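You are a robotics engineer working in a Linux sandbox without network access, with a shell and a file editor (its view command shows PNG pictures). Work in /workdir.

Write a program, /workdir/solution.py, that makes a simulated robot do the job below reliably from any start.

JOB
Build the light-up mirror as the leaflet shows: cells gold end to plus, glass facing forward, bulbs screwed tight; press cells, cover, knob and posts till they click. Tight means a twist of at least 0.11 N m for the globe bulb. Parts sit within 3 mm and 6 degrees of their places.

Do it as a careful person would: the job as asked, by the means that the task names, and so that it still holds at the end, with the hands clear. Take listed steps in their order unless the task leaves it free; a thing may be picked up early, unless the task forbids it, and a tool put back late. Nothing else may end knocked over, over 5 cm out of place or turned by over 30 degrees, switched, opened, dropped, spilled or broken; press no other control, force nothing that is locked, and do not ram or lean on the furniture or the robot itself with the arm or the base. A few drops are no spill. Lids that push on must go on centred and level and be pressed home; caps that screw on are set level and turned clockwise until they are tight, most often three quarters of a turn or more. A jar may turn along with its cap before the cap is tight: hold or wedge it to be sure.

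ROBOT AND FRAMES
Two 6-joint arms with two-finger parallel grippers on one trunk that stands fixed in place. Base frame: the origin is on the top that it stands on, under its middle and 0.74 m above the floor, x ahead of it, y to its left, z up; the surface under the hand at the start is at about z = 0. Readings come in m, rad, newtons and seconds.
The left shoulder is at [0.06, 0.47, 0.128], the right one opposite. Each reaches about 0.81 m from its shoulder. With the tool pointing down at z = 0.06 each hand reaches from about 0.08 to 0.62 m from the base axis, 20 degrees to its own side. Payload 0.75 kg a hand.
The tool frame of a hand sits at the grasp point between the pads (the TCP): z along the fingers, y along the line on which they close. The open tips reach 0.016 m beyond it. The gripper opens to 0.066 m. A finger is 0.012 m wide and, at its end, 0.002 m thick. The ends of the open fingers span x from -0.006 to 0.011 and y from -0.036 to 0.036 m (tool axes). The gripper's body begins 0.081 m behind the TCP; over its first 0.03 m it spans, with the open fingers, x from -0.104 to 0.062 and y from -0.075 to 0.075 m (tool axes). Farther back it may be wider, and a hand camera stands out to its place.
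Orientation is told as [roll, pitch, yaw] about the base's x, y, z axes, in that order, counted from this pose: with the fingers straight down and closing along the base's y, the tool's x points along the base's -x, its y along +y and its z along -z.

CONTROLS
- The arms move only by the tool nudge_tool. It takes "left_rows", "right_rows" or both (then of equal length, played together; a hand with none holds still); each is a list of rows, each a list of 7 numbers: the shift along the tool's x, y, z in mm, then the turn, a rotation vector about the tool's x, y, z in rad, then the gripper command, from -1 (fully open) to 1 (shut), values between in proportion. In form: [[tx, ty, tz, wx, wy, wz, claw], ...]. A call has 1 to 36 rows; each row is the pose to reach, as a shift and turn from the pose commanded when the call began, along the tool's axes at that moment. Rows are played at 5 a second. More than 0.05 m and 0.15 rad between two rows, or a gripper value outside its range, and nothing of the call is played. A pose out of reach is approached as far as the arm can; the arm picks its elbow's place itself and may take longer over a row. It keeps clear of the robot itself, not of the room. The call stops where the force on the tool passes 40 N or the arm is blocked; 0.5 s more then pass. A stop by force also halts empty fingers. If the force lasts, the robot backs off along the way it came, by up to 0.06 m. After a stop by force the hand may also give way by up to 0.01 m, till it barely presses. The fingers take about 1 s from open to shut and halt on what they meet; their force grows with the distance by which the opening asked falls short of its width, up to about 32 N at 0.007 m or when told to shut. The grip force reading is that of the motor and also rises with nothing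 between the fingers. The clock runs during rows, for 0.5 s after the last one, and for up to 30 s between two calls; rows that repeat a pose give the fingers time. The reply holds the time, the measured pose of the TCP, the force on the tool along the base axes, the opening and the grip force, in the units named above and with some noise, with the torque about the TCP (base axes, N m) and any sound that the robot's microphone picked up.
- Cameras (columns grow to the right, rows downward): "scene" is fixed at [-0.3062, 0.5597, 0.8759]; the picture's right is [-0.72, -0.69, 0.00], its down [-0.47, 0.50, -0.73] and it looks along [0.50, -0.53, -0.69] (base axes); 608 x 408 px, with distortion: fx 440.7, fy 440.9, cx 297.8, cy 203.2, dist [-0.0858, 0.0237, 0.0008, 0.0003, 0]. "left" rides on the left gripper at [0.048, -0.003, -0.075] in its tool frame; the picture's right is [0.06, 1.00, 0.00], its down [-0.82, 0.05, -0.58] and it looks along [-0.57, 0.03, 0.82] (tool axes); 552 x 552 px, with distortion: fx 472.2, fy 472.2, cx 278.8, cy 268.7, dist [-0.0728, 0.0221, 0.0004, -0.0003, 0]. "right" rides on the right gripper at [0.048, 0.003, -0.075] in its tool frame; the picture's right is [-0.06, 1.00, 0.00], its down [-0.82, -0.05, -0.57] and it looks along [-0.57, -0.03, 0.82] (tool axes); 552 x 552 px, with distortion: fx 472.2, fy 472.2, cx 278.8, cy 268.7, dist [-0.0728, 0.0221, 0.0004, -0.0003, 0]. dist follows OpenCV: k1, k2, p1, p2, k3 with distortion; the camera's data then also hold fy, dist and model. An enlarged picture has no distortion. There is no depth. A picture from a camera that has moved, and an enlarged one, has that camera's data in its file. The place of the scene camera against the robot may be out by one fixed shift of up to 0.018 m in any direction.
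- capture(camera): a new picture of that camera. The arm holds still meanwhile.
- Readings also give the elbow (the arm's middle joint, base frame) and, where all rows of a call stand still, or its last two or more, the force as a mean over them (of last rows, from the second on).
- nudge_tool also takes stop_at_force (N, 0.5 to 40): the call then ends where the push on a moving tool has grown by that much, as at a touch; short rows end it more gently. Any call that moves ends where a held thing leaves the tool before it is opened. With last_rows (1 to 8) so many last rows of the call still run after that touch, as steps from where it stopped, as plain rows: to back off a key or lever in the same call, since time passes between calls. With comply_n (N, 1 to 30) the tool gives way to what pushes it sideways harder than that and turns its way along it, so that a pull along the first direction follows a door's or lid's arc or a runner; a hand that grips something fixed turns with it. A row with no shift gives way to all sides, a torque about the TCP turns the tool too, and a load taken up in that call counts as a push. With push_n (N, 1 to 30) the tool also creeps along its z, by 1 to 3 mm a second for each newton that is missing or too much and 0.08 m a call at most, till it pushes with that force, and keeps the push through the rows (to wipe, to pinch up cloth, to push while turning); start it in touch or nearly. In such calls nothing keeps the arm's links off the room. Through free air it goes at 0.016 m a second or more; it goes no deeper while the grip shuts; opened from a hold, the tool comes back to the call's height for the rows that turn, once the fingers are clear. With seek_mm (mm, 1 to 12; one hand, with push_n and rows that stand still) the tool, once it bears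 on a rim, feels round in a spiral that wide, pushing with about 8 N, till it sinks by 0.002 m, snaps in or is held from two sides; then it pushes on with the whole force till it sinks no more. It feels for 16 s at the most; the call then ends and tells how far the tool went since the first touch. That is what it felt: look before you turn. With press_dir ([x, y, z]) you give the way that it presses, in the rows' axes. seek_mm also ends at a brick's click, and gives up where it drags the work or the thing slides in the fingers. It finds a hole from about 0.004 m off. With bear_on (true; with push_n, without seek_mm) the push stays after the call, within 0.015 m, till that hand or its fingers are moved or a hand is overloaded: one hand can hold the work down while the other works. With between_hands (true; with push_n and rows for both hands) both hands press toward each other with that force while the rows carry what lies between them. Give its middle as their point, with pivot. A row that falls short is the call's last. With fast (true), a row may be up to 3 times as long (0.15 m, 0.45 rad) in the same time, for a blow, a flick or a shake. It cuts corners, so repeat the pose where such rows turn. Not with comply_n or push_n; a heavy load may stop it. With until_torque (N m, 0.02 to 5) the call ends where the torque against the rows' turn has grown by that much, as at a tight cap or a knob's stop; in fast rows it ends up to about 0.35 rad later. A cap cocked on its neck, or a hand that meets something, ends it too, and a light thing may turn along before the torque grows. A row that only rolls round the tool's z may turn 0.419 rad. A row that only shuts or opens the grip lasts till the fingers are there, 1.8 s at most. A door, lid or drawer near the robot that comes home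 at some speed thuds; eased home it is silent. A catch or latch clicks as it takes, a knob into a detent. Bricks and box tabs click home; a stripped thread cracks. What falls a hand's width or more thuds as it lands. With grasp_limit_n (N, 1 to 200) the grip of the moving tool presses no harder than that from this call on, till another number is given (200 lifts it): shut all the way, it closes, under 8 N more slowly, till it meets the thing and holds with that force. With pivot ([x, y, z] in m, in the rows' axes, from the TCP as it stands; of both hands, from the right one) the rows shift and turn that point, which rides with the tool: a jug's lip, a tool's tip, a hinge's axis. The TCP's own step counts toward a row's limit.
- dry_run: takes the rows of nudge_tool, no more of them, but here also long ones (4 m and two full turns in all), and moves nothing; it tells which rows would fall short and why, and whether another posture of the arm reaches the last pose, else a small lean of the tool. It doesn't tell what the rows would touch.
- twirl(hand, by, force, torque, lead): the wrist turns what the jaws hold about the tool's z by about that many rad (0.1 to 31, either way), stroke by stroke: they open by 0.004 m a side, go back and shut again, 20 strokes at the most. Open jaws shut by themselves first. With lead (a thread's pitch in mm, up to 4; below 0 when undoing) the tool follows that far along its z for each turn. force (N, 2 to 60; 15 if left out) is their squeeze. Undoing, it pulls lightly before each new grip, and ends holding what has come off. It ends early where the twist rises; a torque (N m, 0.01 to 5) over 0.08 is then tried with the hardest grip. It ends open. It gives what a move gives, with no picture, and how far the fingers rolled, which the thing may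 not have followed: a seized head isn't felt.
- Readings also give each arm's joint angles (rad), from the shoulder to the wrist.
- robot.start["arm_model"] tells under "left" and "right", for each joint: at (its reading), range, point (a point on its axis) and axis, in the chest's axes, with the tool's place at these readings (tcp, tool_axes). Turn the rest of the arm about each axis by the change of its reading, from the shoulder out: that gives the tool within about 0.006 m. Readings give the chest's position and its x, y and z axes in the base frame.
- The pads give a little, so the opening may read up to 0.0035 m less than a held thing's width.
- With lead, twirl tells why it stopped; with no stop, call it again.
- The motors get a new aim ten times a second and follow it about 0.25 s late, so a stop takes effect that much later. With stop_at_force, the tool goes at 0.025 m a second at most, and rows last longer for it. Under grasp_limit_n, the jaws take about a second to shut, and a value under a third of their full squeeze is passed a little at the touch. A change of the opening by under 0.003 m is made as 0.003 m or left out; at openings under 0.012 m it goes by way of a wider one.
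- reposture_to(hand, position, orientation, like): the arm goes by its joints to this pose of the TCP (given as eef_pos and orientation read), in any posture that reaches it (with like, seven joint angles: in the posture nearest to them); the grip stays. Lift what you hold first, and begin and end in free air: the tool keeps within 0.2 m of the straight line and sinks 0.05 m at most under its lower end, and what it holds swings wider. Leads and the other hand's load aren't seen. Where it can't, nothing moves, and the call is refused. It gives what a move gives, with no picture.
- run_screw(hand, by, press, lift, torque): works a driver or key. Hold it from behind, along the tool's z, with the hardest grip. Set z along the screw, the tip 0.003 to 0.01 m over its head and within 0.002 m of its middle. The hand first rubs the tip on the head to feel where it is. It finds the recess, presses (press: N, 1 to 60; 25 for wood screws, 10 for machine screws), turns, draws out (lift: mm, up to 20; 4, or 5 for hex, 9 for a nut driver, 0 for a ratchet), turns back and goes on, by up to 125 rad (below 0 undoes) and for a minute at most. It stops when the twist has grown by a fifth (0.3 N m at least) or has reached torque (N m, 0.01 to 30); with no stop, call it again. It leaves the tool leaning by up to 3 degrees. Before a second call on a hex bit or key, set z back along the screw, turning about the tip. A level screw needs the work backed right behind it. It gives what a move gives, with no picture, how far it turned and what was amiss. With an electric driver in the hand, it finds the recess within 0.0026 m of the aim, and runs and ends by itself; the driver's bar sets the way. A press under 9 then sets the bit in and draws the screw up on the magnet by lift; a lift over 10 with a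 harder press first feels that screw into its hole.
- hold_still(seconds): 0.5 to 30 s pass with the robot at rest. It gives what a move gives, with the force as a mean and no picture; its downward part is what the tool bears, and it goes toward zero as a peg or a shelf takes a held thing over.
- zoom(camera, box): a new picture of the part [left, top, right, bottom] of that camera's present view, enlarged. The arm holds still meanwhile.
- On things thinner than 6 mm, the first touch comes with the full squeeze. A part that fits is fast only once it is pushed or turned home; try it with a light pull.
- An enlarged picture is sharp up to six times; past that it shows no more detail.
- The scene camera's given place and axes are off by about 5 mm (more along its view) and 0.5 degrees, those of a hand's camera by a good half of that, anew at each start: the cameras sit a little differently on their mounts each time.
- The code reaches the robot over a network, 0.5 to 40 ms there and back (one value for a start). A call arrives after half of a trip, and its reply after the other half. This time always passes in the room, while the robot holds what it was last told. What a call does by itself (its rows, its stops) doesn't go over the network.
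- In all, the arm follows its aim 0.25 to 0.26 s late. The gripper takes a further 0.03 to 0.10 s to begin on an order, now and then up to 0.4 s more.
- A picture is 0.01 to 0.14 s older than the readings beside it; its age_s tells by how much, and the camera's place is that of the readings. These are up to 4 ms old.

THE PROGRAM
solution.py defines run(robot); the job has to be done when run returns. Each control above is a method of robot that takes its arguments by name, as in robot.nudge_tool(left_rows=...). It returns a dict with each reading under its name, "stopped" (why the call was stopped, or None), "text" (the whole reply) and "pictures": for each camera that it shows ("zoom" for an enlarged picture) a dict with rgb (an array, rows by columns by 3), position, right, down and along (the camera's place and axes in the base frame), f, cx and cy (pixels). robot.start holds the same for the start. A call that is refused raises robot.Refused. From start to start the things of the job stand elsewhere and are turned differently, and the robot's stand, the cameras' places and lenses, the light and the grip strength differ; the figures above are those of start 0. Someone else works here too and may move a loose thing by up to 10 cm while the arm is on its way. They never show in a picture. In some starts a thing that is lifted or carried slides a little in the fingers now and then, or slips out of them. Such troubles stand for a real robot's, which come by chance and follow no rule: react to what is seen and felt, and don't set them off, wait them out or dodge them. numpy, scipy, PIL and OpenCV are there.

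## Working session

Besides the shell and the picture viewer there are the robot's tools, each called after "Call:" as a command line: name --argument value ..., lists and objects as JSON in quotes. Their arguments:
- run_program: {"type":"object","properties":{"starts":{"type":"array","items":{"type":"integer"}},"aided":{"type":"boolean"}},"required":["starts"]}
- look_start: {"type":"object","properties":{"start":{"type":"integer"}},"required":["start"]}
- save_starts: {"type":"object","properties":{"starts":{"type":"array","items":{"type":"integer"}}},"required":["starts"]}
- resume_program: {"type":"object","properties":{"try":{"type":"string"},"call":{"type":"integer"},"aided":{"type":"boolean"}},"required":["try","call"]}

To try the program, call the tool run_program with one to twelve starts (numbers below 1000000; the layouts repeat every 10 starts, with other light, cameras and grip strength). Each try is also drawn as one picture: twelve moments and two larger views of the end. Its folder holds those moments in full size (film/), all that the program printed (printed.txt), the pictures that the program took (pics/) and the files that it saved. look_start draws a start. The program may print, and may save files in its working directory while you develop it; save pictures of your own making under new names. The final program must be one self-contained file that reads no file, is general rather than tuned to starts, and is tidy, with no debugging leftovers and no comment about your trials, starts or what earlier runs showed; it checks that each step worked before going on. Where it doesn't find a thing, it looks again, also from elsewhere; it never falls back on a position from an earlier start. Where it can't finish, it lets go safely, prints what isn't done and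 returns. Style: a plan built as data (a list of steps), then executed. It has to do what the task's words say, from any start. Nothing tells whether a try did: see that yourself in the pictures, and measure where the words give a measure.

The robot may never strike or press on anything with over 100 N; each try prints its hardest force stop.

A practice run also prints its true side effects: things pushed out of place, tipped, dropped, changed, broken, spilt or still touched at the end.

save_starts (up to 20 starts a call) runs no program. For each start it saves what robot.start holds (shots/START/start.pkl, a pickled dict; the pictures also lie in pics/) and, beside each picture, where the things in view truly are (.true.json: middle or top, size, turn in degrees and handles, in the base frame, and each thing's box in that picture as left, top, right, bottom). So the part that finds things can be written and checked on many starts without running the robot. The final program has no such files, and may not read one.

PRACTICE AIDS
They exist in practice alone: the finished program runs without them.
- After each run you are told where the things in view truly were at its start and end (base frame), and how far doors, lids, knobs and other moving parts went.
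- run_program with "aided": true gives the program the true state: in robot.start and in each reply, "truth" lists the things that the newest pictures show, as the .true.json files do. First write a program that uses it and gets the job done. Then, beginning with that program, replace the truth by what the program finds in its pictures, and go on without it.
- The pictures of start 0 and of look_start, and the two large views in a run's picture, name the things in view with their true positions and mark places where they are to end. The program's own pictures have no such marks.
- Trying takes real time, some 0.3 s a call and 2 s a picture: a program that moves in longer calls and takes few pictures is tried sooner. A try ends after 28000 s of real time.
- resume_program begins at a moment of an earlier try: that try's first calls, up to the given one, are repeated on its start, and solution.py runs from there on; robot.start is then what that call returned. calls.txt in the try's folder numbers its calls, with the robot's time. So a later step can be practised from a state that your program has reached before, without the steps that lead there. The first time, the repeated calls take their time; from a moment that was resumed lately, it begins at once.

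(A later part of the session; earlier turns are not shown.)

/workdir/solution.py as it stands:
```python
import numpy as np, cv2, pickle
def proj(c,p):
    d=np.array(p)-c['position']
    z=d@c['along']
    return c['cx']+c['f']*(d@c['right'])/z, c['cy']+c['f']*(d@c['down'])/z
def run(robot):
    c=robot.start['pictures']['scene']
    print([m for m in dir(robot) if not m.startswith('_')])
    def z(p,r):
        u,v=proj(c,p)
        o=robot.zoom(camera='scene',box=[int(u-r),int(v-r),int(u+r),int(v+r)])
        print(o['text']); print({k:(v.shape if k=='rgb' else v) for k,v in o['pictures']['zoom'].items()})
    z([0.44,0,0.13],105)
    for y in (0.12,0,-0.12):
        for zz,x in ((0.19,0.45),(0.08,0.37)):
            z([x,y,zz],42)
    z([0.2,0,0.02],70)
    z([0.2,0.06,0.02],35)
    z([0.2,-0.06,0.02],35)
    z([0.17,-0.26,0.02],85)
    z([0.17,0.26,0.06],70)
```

View /workdir/m1.png

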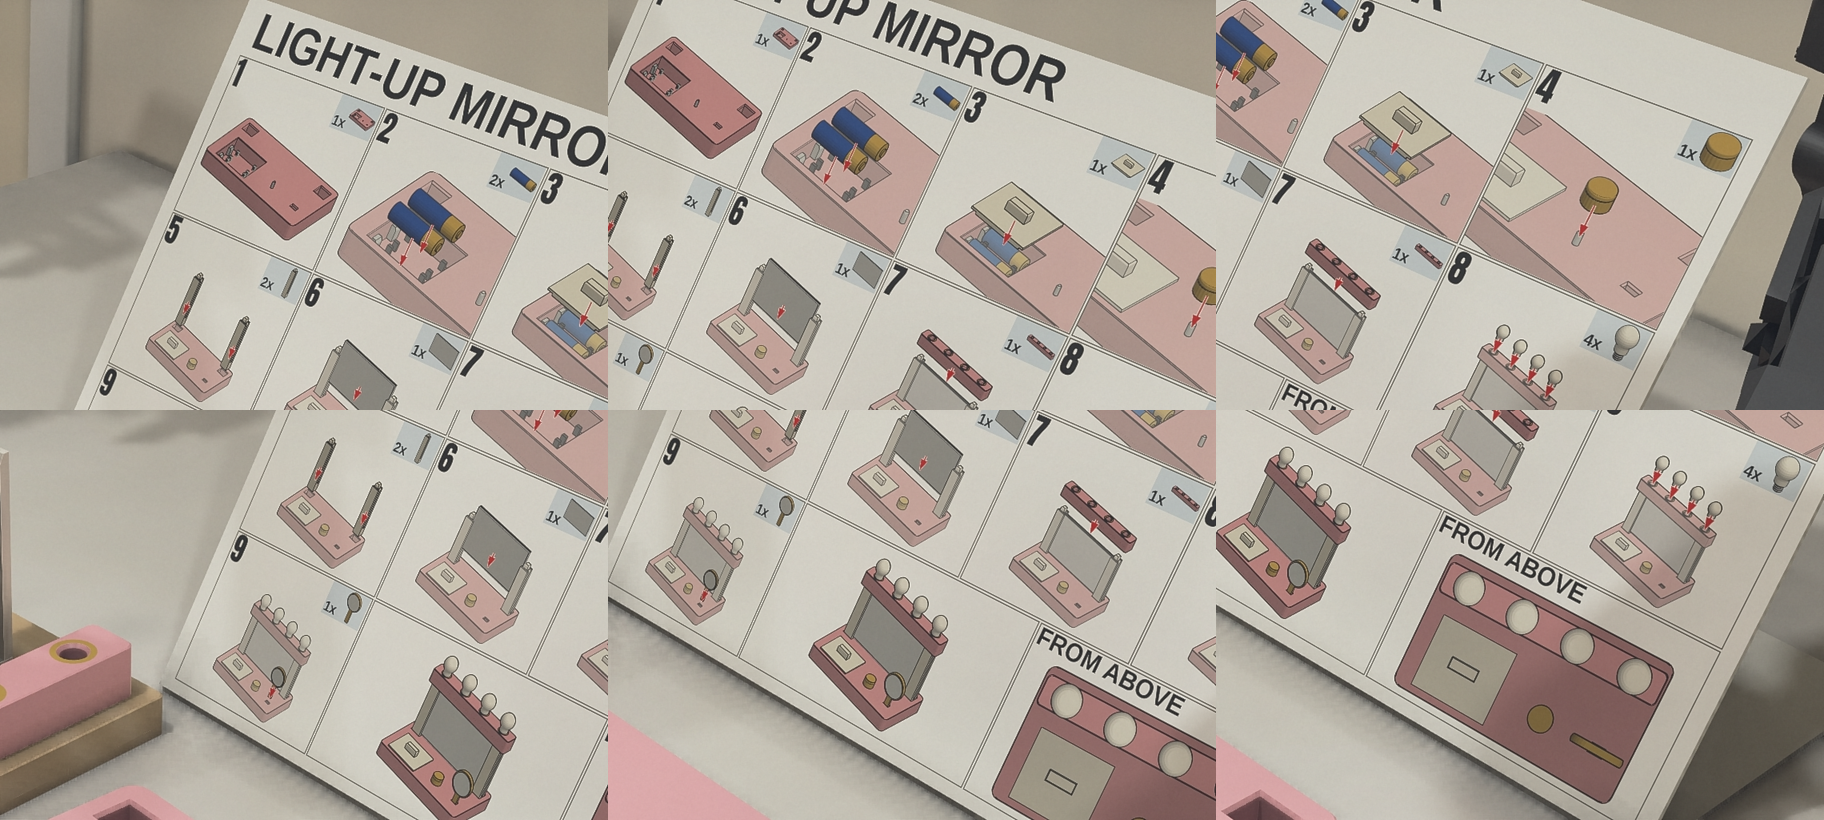

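View /workdir/m2.png

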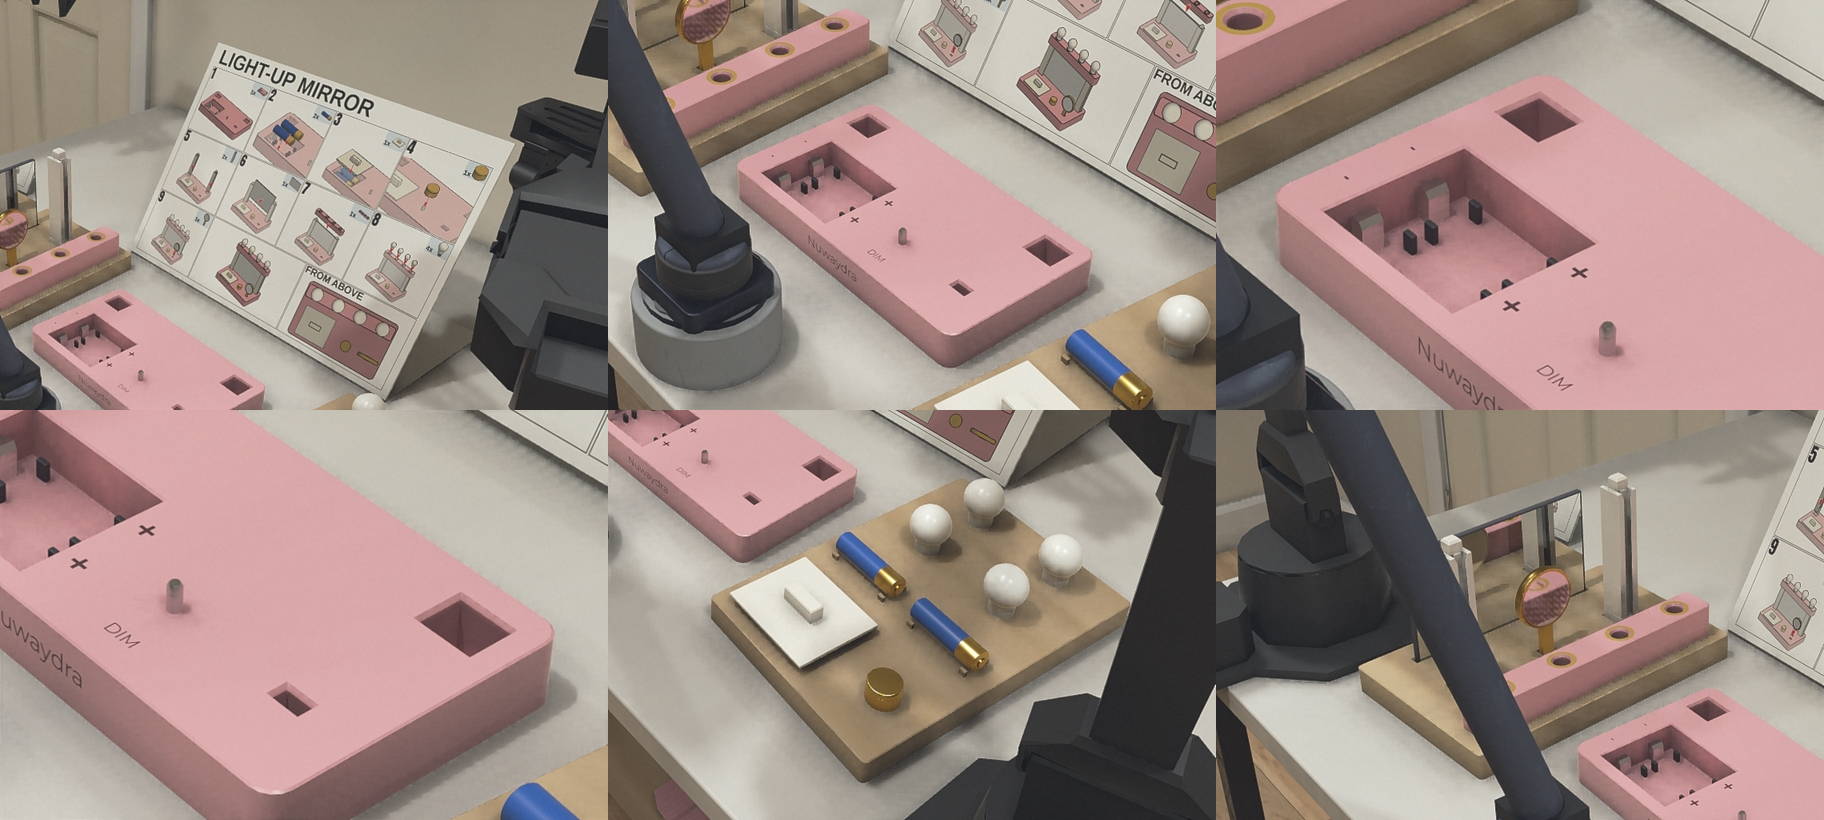

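```bash
cd /workdir; mkdir -p dev; cat > dev/lib0.py <<'EOF'
import numpy as np, cv2, pickle
from scipy.spatial.transform import Rotation as Rot
R0=np.diag([-1.,1,-1])
def T(R=np.eye(3),p=(0,0,0)):
    M=np.eye(4);M[:3,:3]=R;M[:3,3]=p;return M
def rpy(o): return Rot.from_euler('xyz',o).as_matrix()@R0
def tool(p,yaw=0,pitch=0,roll=0):
    r=np.radians
    return T(Rot.from_euler('z',r(yaw)).as_matrix()@Rot.from_euler('xy',[r(roll),r(pitch)]).as_matrix()@R0,p)
def rv(R): return Rot.from_matrix(R).as_rotvec()
def ex(w): return Rot.from_rotvec(w).as_matrix()
LOG=[]
class Arm:
    def __init__(s,robot,side):
        s.r=robot;s.side=side;s.last=robot.start;s.cmd=s.read();s.claw=-1
    def read(s):
        return T(rpy(s.last[s.side+'_orientation']),s.last[s.side+'_eef_pos'])
    def go(s,G,step=0.03,rot=0.12,hold=1,**kw):
        D=np.linalg.inv(s.cmd)@G
        w=rv(D[:3,:3]);t=D[:3,3]
        n=int(max(1,np.ceil(max(np.linalg.norm(t)/step,np.linalg.norm(w)/rot))))
        n=min(n,36-hold)
        rows=[[*(t*1000*min(1,i/n)),*(w*min(1,i/n)),s.claw] for i in range(1,n+1+hold)]
        rows=[[float(x) for x in r] for r in rows]
        s.last=s.r.nudge_tool(**{s.side+'_rows':rows},**kw)
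        s.cmd=G.copy()
        LOG.append(dict(kind='go',side=s.side,cmd=G.copy(),reply={k:v for k,v in s.last.items() if k!='pictures'}))
        return s.last
    def shot(s,tag,box=None):
        o=s.r.capture(camera=s.side) if box is None else s.r.zoom(camera=s.side,box=box)
        LOG.append(dict(kind='pic',tag=tag,side=s.side,cmd=s.cmd.copy(),reply={k:v for k,v in s.last.items() if k!='pictures'},pic=list(o['pictures'].values())[0]))
        return o
def save(): pickle.dump(LOG,open('log.pkl','wb'))
EOF
cat dev/lib0.py > solution.py; cat >> solution.py <<'EOF'
def run(robot):
    R=Arm(robot,'right');L=Arm(robot,'left')
    LOG.append(dict(kind='start',reply=robot.start))
    o=R.go(tool([0.18,-0.30,0.22],90));print(o['text'],o.keys(),o['pictures'].keys())
    o=R.shot('bh');print(o['text'],o.keys())
    o=R.shot('bh',[0,0,552,552]);print(o['text'],o.keys())
    for p,y,pi in (([0.18,-0.34,0.12],90,0),([0.11,-0.30,0.07],90,0),([0.16,-0.33,0.06],90,0),([0.25,-0.34,0.09],90,0),([0.10,-0.25,0.12],0,0),([0.13,-0.21,0.06],0,0),([0.18,-0.2,0.2],90,0),([0.19,-0.10,0.15],90,0),([0.19,-0.06,0.22],90,20),([0.17,0.03,0.08],90,0),([0.17,0.06,0.08],90,20),([0.17,-0.06,0.06],90,0),([0.17,0.0,0.16],0,10),([0.17,0.06,0.07],0,0)):
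        o=R.go(tool(p,y,pi));print(p,y,o['right_eef_pos'],o['right_orientation'],o['right_ft_force'],o['stopped'])
        R.shot('r')
    R.go(tool([0.2,-0.3,0.25],45))
    L.go(tool([0.35,0.45,0.28],0))
    for p,y,pi in (([0.18,0.33,0.28],-90,0),([0.12,0.27,0.26],0,0),([0.17,0.2,0.27],-60,25),([0.18,0.1,0.25],-90,0),([0.18,0.10,0.10],-90,0)):
        o=L.go(tool(p,y,pi));print(p,y,o['left_eef_pos'],o['left_orientation'],o['left_ft_force'],o['stopped'])
        L.shot('l')
    save()
EOF
```

```text
(no output)
```

Call:
run_program --starts '[0]' --aided true

```text
start 0: the program ran to its end; ended at 51 s after 43 calls; force stops 0; side effects: none; picture: runs/003_start0/film.png
truly, at the start (base frame, m): mirror panel middle [0.176, 0.325, 0.066], turned -6.0 degrees; bulb rail middle [0.163, 0.202, 0.04], turned -6.0 degrees; round magnifier middle [0.17, 0.264, 0.055], turned -6.0 degrees; blue cell middle [0.153, -0.197, 0.031], turned -90.0 degrees; blue cell middle [0.153, -0.283, 0.031], turned -90.0 degrees; battery cover middle [0.079, -0.205, 0.033], turned -90.0 degrees; dimmer knob middle [0.079, -0.295, 0.031], turned -90.0 degrees; grooved post middle [0.085, 0.272, 0.084], turned -96.0 degrees; grooved post middle [0.254, 0.255, 0.084], turned -96.0 degrees; globe bulb middle [0.212, -0.2, 0.035], turned -90.0 degrees; globe bulb middle [0.212, -0.28, 0.035], turned -90.0 degrees; globe bulb middle [0.272, -0.2, 0.035], turned -90.0 degrees; globe bulb middle [0.272, -0.28, 0.035], turned -90.0 degrees; frame holder middle [0.17, 0.264, 0.012], turned -96.0 degrees; bulb holder middle [0.167, -0.24, 0.014], turned -90.0 degrees
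truly, at the end (base frame, m): mirror panel middle [0.176, 0.325, 0.066], turned -6.0 degrees; bulb rail middle [0.163, 0.202, 0.04], turned -6.0 degrees; round magnifier middle [0.17, 0.264, 0.055], turned -6.0 degrees; blue cell middle [0.153, -0.197, 0.031], turned -90.0 degrees; blue cell middle [0.153, -0.283, 0.031], turned -90.0 degrees; battery cover middle [0.079, -0.205, 0.033], turned -90.0 degrees; dimmer knob middle [0.079, -0.295, 0.031], turned -90.0 degrees; grooved post middle [0.085, 0.272, 0.084], turned -96.0 degrees; grooved post middle [0.254, 0.255, 0.084], turned -96.0 degrees; globe bulb middle [0.212, -0.2, 0.035], turned -90.0 degrees; globe bulb middle [0.212, -0.28, 0.035], turned -90.0 degrees; globe bulb middle [0.272, -0.2, 0.035], turned -90.0 degrees; globe bulb middle [0.272, -0.28, 0.035], turned -90.0 degrees; mirror plinth middle [0.176, -0.001, 0.021], turned -90.0 degrees; frame holder middle [0.17, 0.264, 0.012], turned -96.0 degrees; bulb holder middle [0.167, -0.24, 0.014], turned -90.0 degrees
, 0.1279]
chest axes: [[1.0, 0.0, 0.0], [0.0, 1.0, 0.0], [0.0, 0.0, 1.0]] dict_keys(['stopped', 'text', 'clock', 'left_eef_pos', 'left_orientation', 'left_ft_force', 'left_wrist_torque', 'left_width', 'left_gripper_force', 'left_joint angles', 'left_elbow', 'right_eef_pos', 'right_orientation', 'right_ft_force', 'right_wrist_torque', 'right_width', 'right_gripper_force', 'right_joint angles', 'right_elbow', "right joints allow a turn about the tool's z of", 'chest position', 'chest axes', 'truth', 'pictures']) dict_keys([])
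taken dict_keys(['stopped', 'text', 'taken', 'truth', 'pictures'])
0.96 times; it has an f, cx and cy of its own dict_keys(['stopped', 'text', '0.96 times; it has an f, cx and cy of its own', 'truth', 'pictures'])
[0.18, -0.34, 0.12] 90 [0.1803, -0.3402, 0.1211] [0.0, 0.007, 1.573] [3.8, 5.2, 4.2] None
[0.11, -0.3, 0.07] 90 [0.1121, -0.299, 0.0712] [-0.006, 0.0, 1.571] [0.7, 0.6, 6.2] None
[0.16, -0.33, 0.06] 90 [0.1613, -0.3304, 0.0611] [-0.007, 0.0, 1.573] [-0.6, 2.1, 6.5] None
[0.25, -0.34, 0.09] 90 [0.2488, -0.3426, 0.0892] [0.0, 0.007, 1.573] [-5.9, -3.8, -3.7] None
[0.1, -0.25, 0.12] 0 [0.1019, -0.255, 0.1166] [-0.012, -0.007, 0.002] [-0.9, -7.8, -5.0] None
[0.13, -0.21, 0.06] 0 [0.1295, -0.2165, 0.0566] [-0.019, -0.002, 0.0] [-2.1, -7.6, 0.2] None
[0.18, -0.2, 0.2] 90 [0.1787, -0.2011, 0.1937] [-0.005, 0.021, 1.573] [-0.9, -3.9, -7.2] None
[0.19, -0.1, 0.15] 90 [0.1893, -0.1044, 0.1462] [-0.005, 0.023, 1.573] [-3.5, -9.8, -1.9] None
[0.19, -0.06, 0.22] 90 [0.1884, -0.0604, 0.2163] [-0.009, 0.363, 1.567] [-4.3, -18.4, -8.7] None
[0.17, 0.03, 0.08] 90 [0.1711, 0.0285, 0.0783] [-0.007, 0.01, 1.571] [0.5, 4.3, 4.9] None
[0.17, 0.06, 0.08] 90 [0.1701, 0.0506, 0.0732] [-0.007, 0.285, 1.565] [-3.4, -19.1, -2.6] None
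[0.17, -0.06, 0.06] 90 [0.1704, -0.0626, 0.0502] [-0.011, -0.082, 1.555] [2.7, 14.4, 6.8] None
[0.17, 0.0, 0.16] 0 [0.1693, -0.0167, 0.1489] [0.061, 0.167, 0.019] [-4.9, -14.5, -4.0] None
[0.17, 0.06, 0.07] 0 [0.1722, 0.0477, 0.063] [0.054, 0.0, 0.004] [-4.1, -15.8, 0.4] None
[0.18, 0.33, 0.28] -90 [0.1807, 0.3297, 0.2801] [0.011, 0.0, -1.564] [4.1, -3.8, 4.5] None
[0.12, 0.27, 0.26] 0 [0.1191, 0.272, 0.2584] [0.016, -0.012, -0.002] [0.0, 3.3, -0.9] None
[0.17, 0.2, 0.27] -60 [0.1707, 0.2018, 0.2664] [0.019, 0.44, -1.031] [-4.3, 10.3, -6.7] None
[0.18, 0.1, 0.25] -90 [0.1807, 0.103, 0.2444] [0.007, 0.024, -1.564] [-3.2, 9.9, -5.4] None
[0.18, 0.1, 0.1] -90 [0.1813, 0.1023, 0.099] [0.012, 0.011, -1.571] [0.3, -0.9, 5.3] None
```

```bash
cd /workdir; cp -r runs/003_start0 dev/r003; head -25 runs/003_start0/printed.txt; cat > dev/mont.py <<'EOF'
import cv2,numpy as np
def mont(ims,cols,out,size=None,labels=None):
    if size: ims=[cv2.resize(i,size,interpolation=cv2.INTER_AREA) for i in ims]
    ims=[i.copy() for i in ims]
    if labels:
        for i,l in zip(ims,labels): cv2.putText(i,str(l),(4,16),0,0.5,(0,255,255),1,cv2.LINE_AA)
    while len(ims)%cols: ims.append(np.zeros_like(ims[0]))
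    cv2.imwrite(out,np.vstack([np.hstack(ims[i:i+cols]) for i in range(0,len(ims),cols)]))
EOF
python3 -c "
import pickle,sys;sys.path.insert(0,'dev')
from mont import *
L=pickle.load(open('dev/r003/log.pkl','rb'))
P=[l['pic']['rgb'][::-1,::-1,::-1] for l in L if l['kind']=='pic']
print([p.shape for p in P])
mont([P[0]]+P[2:9],4,'m1.png',(480,480),[0]+list(range(2,9)))
mont(P[9:21],4,'m2.png',(480,480),range(9,21))
print([t for t in L[-2]['reply']['truth'] if 'plinth' in t['name']])
"
```

```text
clock: 3.6
left_eef_pos: [0.3956, 0.4712, 0.2034]
left_orientation: [0.002, 0.014, 0.0]
left_ft_force: [-2.0, -1.0, -1.2]
left_wrist_torque: [-0.05, -0.2, -0.02]
left_width: 0.066
left_gripper_force: 0.1
left_joint angles: [-0.002, -0.066, 0.0, 1.731, -0.002, 1.491, -0.003]
left_elbow: [0.0999, 0.4699, 0.4309]
right_eef_pos: [0.1809, -0.301, 0.2221]
right_orientation: [-0.005, 0.0, 1.567]
right_ft_force: [1.4, -0.6, 5.6]
right_wrist_torque: [-0.26, 0.21, 0.01]
right_width: 0.066
right_gripper_force: 0.0
right_joint angles: [0.955, -0.504, 0.0, 2.066, -0.005, 1.576, -0.613]
right_elbow: [0.0058, -0.5461, 0.419]
right joints allow a turn about the tool's z of: [3.665, -2.443]
chest position: [0.0001, -0.0002, 0.1279]
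chest axes: [[1.0, 0.0, 0.0], [0.0, 1.0, 0.0], [0.0, 0.0, 1.0]] dict_keys(['stopped', 'text', 'clock', 'left_eef_pos', 'left_orientation', 'left_ft_force', 'left_wrist_torque', 'left_width', 'left_gripper_force', 'left_joint angles', 'left_elbow', 'right_eef_pos', 'right_orientation', 'right_ft_force', 'right_wrist_torque', 'right_width', 'right_gripper_force', 'right_joint angles', 'right_elbow', "right joints allow a turn about the tool's z of", 'chest position', 'chest axes', 'truth', 'pictures']) dict_keys([])
taken dict_keys(['stopped', 'text', 'taken', 'truth', 'pictures'])
0.96 times; it has an f, cx and cy of its own dict_keys(['stopped', 'text', '0.96 times; it has an f, cx and cy of its own', 'truth', 'pictures'])
[0.18, -0.34, 0.12] 90 [0.1803, -0.3402, 0.1211] [0.0, 0.007, 1.573] [3.8, 5.2, 4.2] None
[0.11, -0.3, 0.07] 90 [0.1121, -0.299, 0.0712] [-0.006, 0.0, 1.571] [0.7, 0.6, 6.2] None
[0.16, -0.33, 0.06] 90 [0.1613, -0.3304, 0.0611] [-0.007, 0.0, 1.573] [-0.6, 2.1, 6.5] None
[(552, 552, 3), (552, 552, 3), (552, 552, 3), (552, 552, 3), (552, 552, 3), (552, 552, 3), (552, 552, 3), (552, 552, 3), (552, 552, 3), (552, 552, 3), (552, 552, 3), (552, 552, 3), (552, 552, 3), (552, 552, 3), (552, 552, 3), (552, 552, 3), (552, 552, 3), (552, 552, 3), (552, 552, 3), (552, 552, 3), (552, 552, 3)]
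[{'name': 'mirror plinth', 'centre': [0.176, -0.001, 0.021], 'size': [0.25, 0.14, 0.042], 'yaw': -90.0, 'tilt': 0, 'foot_top_z': [0.0, 0.042]}]
```

View /workdir/m1.png

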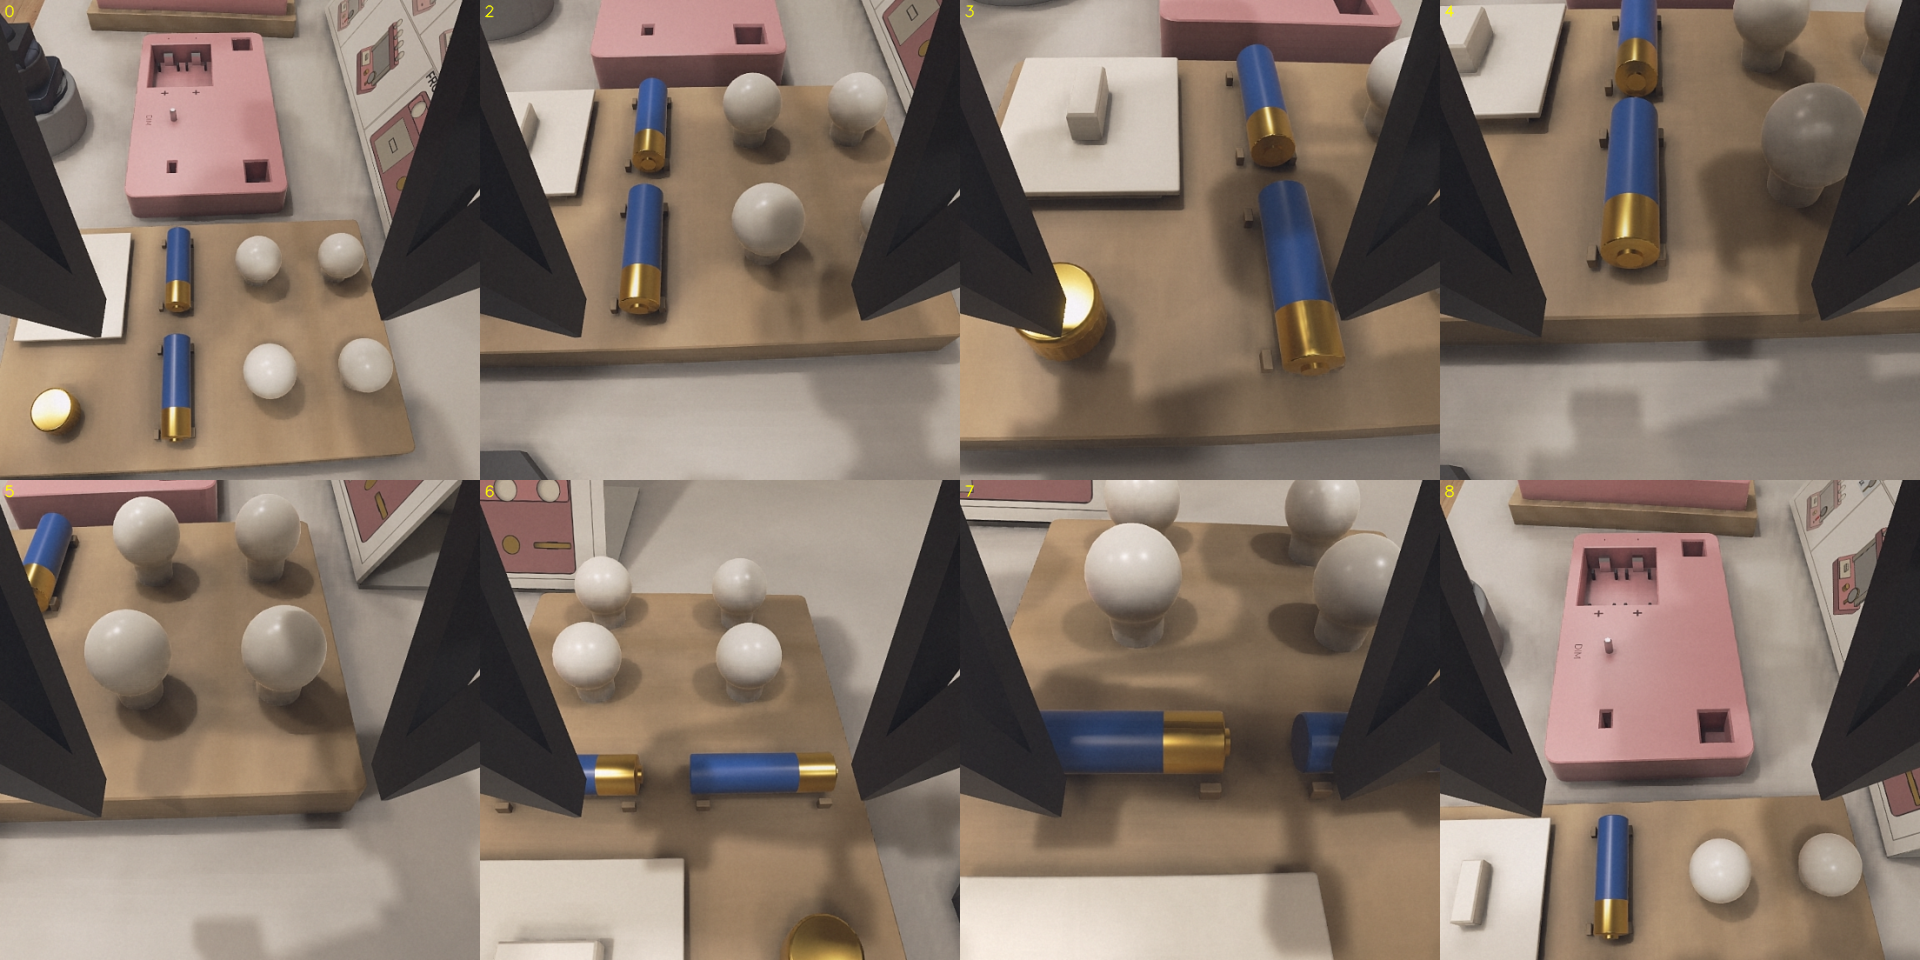

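View /workdir/m2.png

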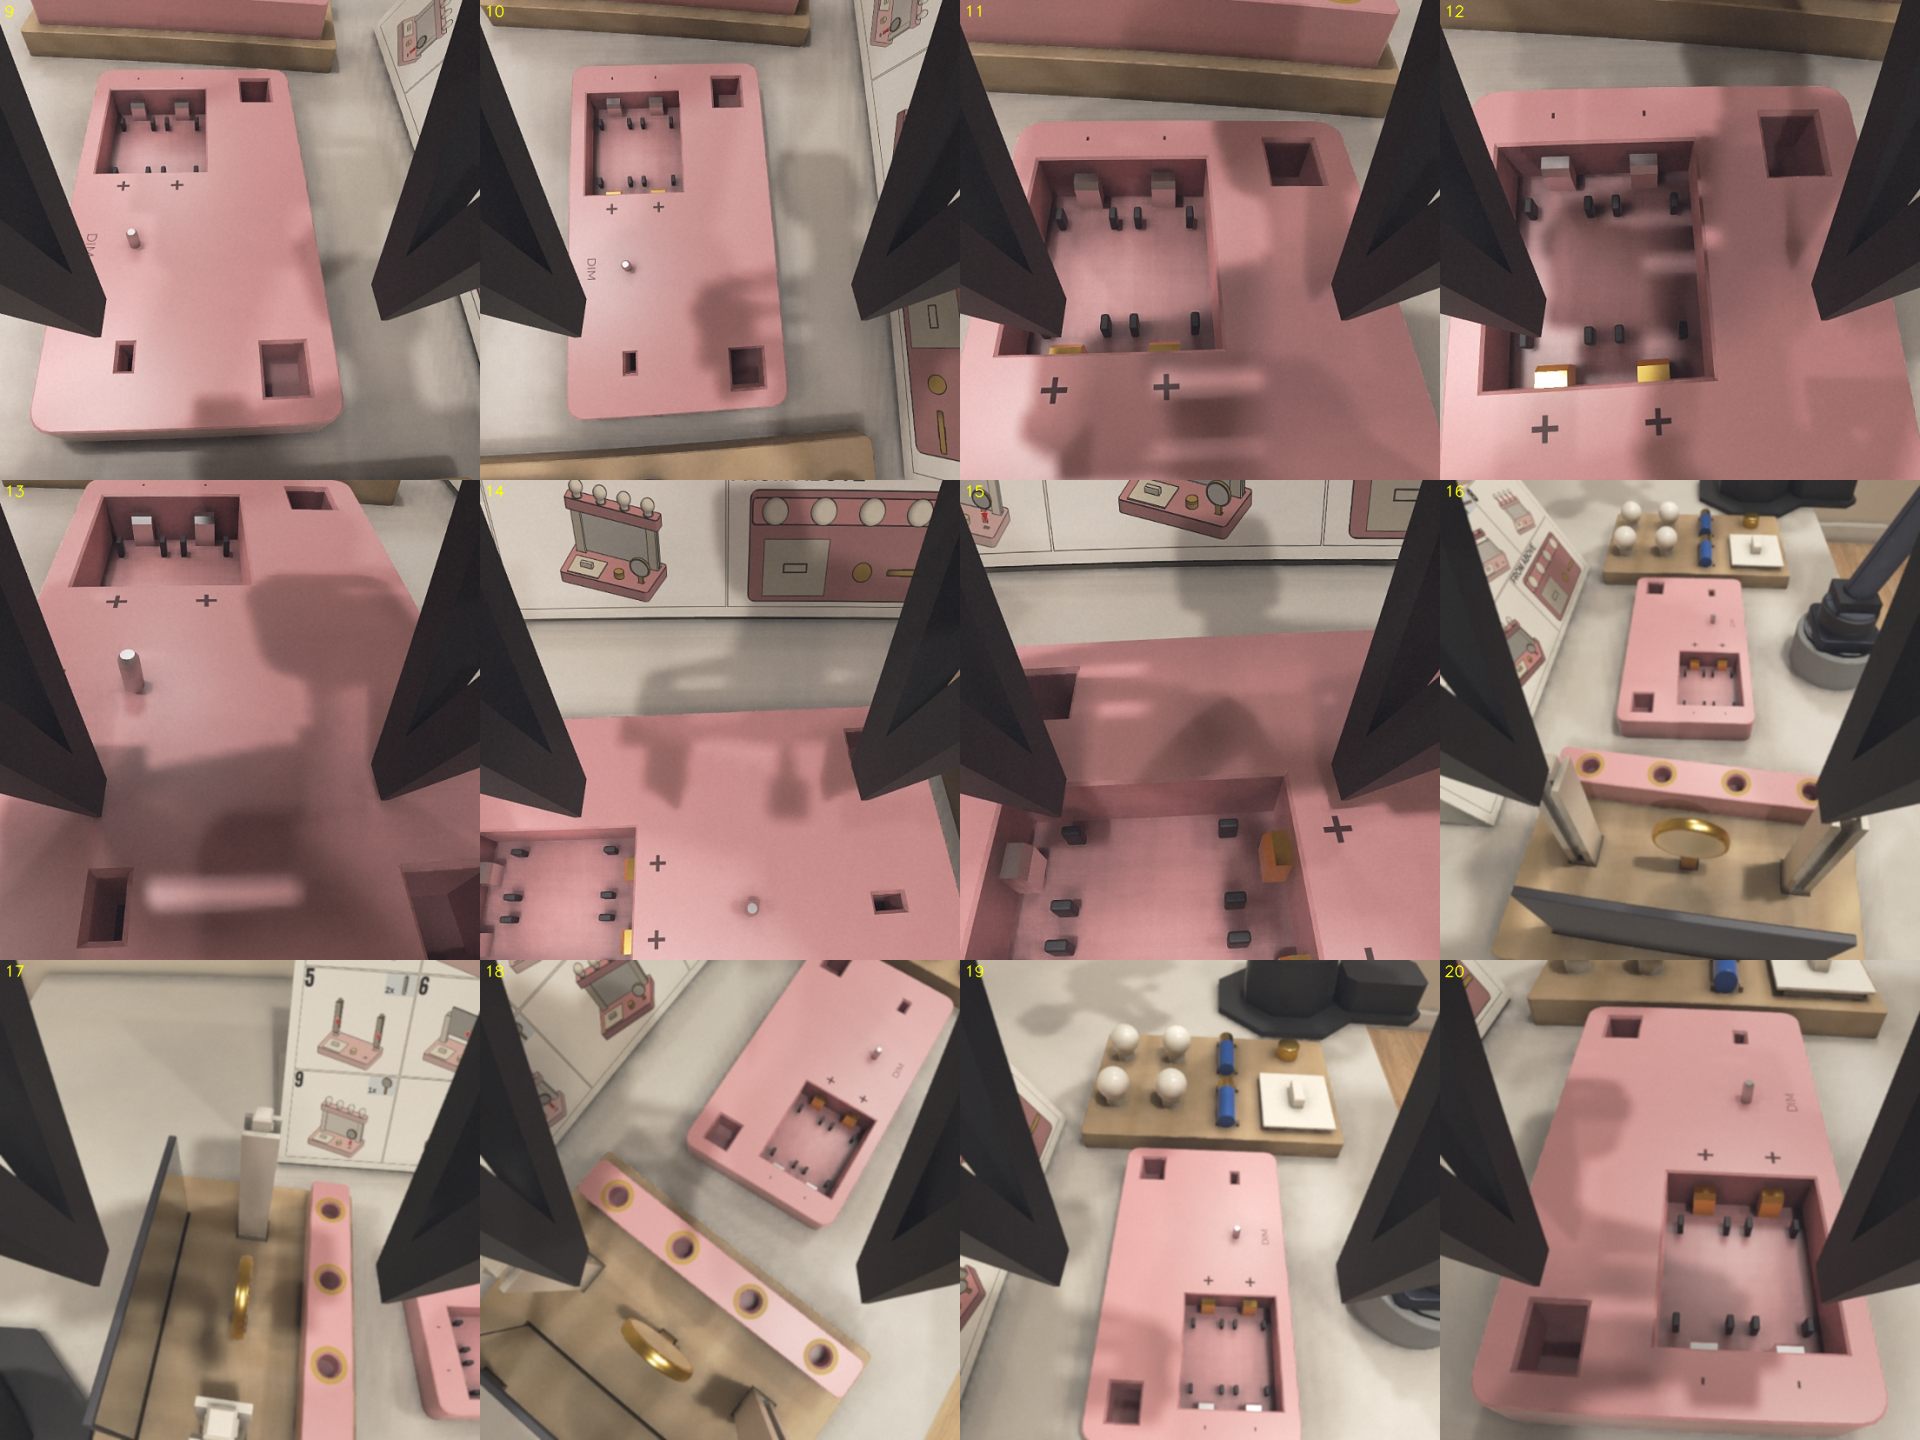

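View /workdir/runs/003_start0/film.png

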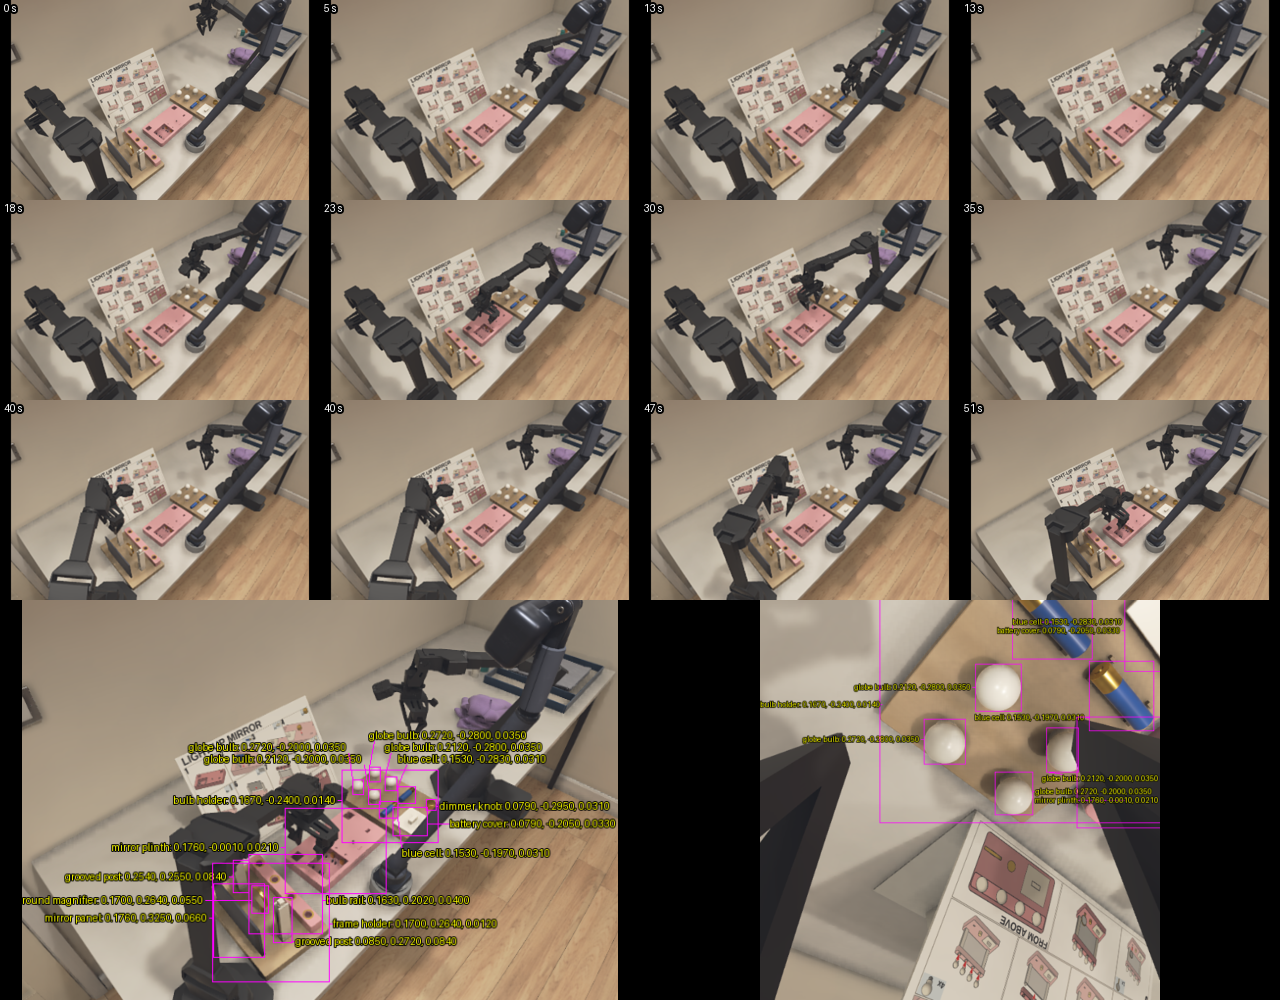

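```bash
cd /workdir; cat dev/lib0.py > solution.py; cat >> solution.py <<'EOF'
def tiles(A,tag,n=2):
    A.go(A.cmd,hold=3)
    A.shot(tag,[0,0,552,552])
    w=552//n
    for i in range(n):
        for j in range(n):
            A.shot(tag+f'_{i}{j}',[j*w,i*w,(j+1)*w,(i+1)*w])
def run(robot):
    R=Arm(robot,'right');L=Arm(robot,'left')
    LOG.append(dict(kind='start',reply=robot.start))
    R.go(tool([0.18,-0.30,0.25],90))
    for k,(p,y,pi) in enumerate((([0.18,-0.30,0.22],90,12),([0.11,-0.29,0.08],90,0),([0.17,-0.2,0.16],45,10),([0.18,-0.07,0.22],90,22),([0.18,-0.1,0.14],90,0),([0.17,0.04,0.09],90,10),([0.18,-0.08,0.07],90,10),([0.16,-0.03,0.16],30,15))):
        o=R.go(tool(p,y,pi));tiles(R,f'r{k}')
    R.go(tool([0.18,-0.07,0.22],90,22))
    for c in (-0.5,0,0.5,1,-1):
        R.claw=c;R.go(R.cmd,hold=6);R.shot(f'rf{c}',[0,0,552,552])
    R.go(tool([0.2,0.05,0.2],90,-10));tiles(R,'r8')
    R.go(tool([0.2,-0.3,0.25],45))
    L.go(tool([0.35,0.45,0.30],0))
    for k,(p,y,pi) in enumerate((([0.18,0.30,0.30],-90,18),([0.12,0.25,0.26],0,10),([0.23,0.25,0.2],0,0),([0.24,0.27,0.2],-90,0),([0.17,0.2,0.2],-20,15),([0.18,0.07,0.24],-90,20),([0.2,0.12,0.12],-90,10))):
        o=L.go(tool(p,y,pi));tiles(L,f'l{k}')
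    L.go(tool([0.18,0.07,0.22],-90,22))
    for c in (-0.5,0,0.5,1,-1):
        L.claw=c;L.go(L.cmd,hold=6);L.shot(f'lf{c}',[0,0,552,552])
    save()
EOF
```

```text
(no output)
```

Call:
run_program --starts '[3]' --aided true

```text
start 3: the program ran to its end; ended at 95 s after 137 calls; force stops 0; side effects: none; picture: runs/004_start3/film.png
truly, at the start (base frame, m): mirror panel middle [0.147, 0.311, 0.066], turned 2.0 degrees; bulb rail middle [0.151, 0.187, 0.04], turned 2.0 degrees; round magnifier middle [0.149, 0.249, 0.055], turned 2.0 degrees; blue cell middle [0.163, -0.211, 0.031], turned -96.0 degrees; blue cell middle [0.154, -0.297, 0.031], turned -96.0 degrees; battery cover middle [0.088, -0.212, 0.033], turned -96.0 degrees; dimmer knob middle [0.078, -0.301, 0.031], turned -96.0 degrees; grooved post middle [0.064, 0.246, 0.084], turned -88.0 degrees; grooved post middle [0.234, 0.251, 0.084], turned -88.0 degrees; globe bulb middle [0.22, -0.22, 0.035], turned -96.0 degrees; globe bulb middle [0.212, -0.3, 0.035], turned -96.0 degrees; globe bulb middle [0.28, -0.227, 0.035], turned -96.0 degrees; globe bulb middle [0.272, -0.306, 0.035], turned -96.0 degrees; bulb holder middle [0.172, -0.256, 0.014], turned -96.0 degrees; frame holder middle [0.149, 0.249, 0.012], turned -88.0 degrees
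truly, at the end (base frame, m): mirror panel middle [0.147, 0.311, 0.066], turned 2.0 degrees; bulb rail middle [0.151, 0.187, 0.04], turned 2.0 degrees; round magnifier middle [0.149, 0.249, 0.055], turned 2.0 degrees; blue cell middle [0.163, -0.211, 0.031], turned -96.0 degrees; blue cell middle [0.154, -0.297, 0.031], turned -96.0 degrees; battery cover middle [0.088, -0.212, 0.033], turned -96.0 degrees; dimmer knob middle [0.078, -0.301, 0.031], turned -96.0 degrees; grooved post middle [0.064, 0.246, 0.084], turned -88.0 degrees; grooved post middle [0.234, 0.251, 0.084], turned -88.0 degrees; globe bulb middle [0.22, -0.22, 0.035], turned -96.0 degrees; globe bulb middle [0.212, -0.3, 0.035], turned -96.0 degrees; globe bulb middle [0.28, -0.227, 0.035], turned -96.0 degrees; globe bulb middle [0.272, -0.306, 0.035], turned -96.0 degrees; mirror plinth middle [0.176, 0.0, 0.021], turned -90.0 degrees; bulb holder middle [0.172, -0.256, 0.014], turned -96.0 degrees; frame holder middle [0.149, 0.249, 0.012], turned -88.0 degrees
```

```bash
cd /workdir; cp -r runs/004_start3 dev/r004; cat > dev/stitch.py <<'EOF'
import pickle,numpy as np,cv2
def load(run):
    L=pickle.load(open(run+'/log.pkl','rb'))
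    return L,{l['tag']:l for l in L if l['kind']=='pic'}
def stitch(P,tag,n=2):
    ts=[P[tag+f'_{i}{j}']['pic'] for i in range(n) for j in range(n)]
    f=950.;W=1150;c=575.
    acc=np.zeros((W,W,3),np.float32);w=np.zeros((W,W,1),np.float32)
    for t in ts:
        s=f/t['f'];M=np.array([[s,0,c-s*t['cx']],[0,s,c-s*t['cy']]])
        acc+=cv2.warpAffine(t['rgb'].astype(np.float32),M,(W,W));w[...,0]+=cv2.warpAffine(np.ones(t['rgb'].shape[:2],np.float32),M,(W,W))
    o=dict(ts[0]);o.update(f=f,cx=c,cy=c,rgb=(acc/np.maximum(w,1e-3)).clip(0,255).astype(np.uint8))
    return o
EOF
python3 -c "
import sys;sys.path.insert(0,'dev')
from mont import *;from stitch import *
L,P=load('dev/r004')
for t in ('r0','r0_00','r0_01','r0_10','r0_11'): print({k:v for k,v in P[t]['pic'].items() if k!='rgb'})
print(L[0]['reply']['pictures']['right']['f'],L[0]['reply']['pictures']['right']['cx'],L[0]['reply']['pictures']['right']['cy'])
S={t:stitch(P,t) for t in ['r%d'%i for i in range(9)]+['l%d'%i for i in range(7)]}
pickle.dump(S,open('dev/S004.pkl','wb'))
mont([S[t]['rgb'][::-1,::-1,::-1] for t in ('l1','l2')],2,'m1.png',(950,950))
mont([S[t]['rgb'][::-1,::-1,::-1] for t in ('r5','r8')],2,'m2.png',(950,950))
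"
```

```text
{'position': array([ 0.1756, -0.331 ,  0.3036]), 'right': array([-0.9978,  0.06  , -0.0284]), 'down': array([0.0439, 0.9173, 0.3957]), 'along': array([ 0.0498,  0.3937, -0.9179]), 'f': 452.2, 'cx': 278.5, 'cy': 268.7, 'age_s': 0.031}
{'position': array([ 0.1756, -0.331 ,  0.3036]), 'right': array([-0.9978,  0.06  , -0.0284]), 'down': array([0.0439, 0.9173, 0.3957]), 'along': array([ 0.0498,  0.3937, -0.9179]), 'f': 905.3, 'cx': 557.4, 'cy': 537.7, 'age_s': 0.041}
{'position': array([ 0.1756, -0.331 ,  0.3036]), 'right': array([-0.9978,  0.06  , -0.0284]), 'down': array([0.0439, 0.9173, 0.3957]), 'along': array([ 0.0498,  0.3936, -0.9179]), 'f': 904.9, 'cx': 5.4, 'cy': 537.6, 'age_s': 0.038}
{'position': array([ 0.1756, -0.331 ,  0.3036]), 'right': array([-0.9978,  0.06  , -0.0283]), 'down': array([0.0439, 0.9173, 0.3957]), 'along': array([ 0.0497,  0.3936, -0.9179]), 'f': 904.1, 'cx': 557.2, 'cy': -14.1, 'age_s': 0.025}
{'position': array([ 0.1756, -0.331 ,  0.3036]), 'right': array([-0.9978,  0.06  , -0.0283]), 'down': array([0.0439, 0.9173, 0.3957]), 'along': array([ 0.0497,  0.3936, -0.9179]), 'f': 903.9, 'cx': 5.4, 'cy': -14.1, 'age_s': 0.035}
472.2 278.8 268.7
```

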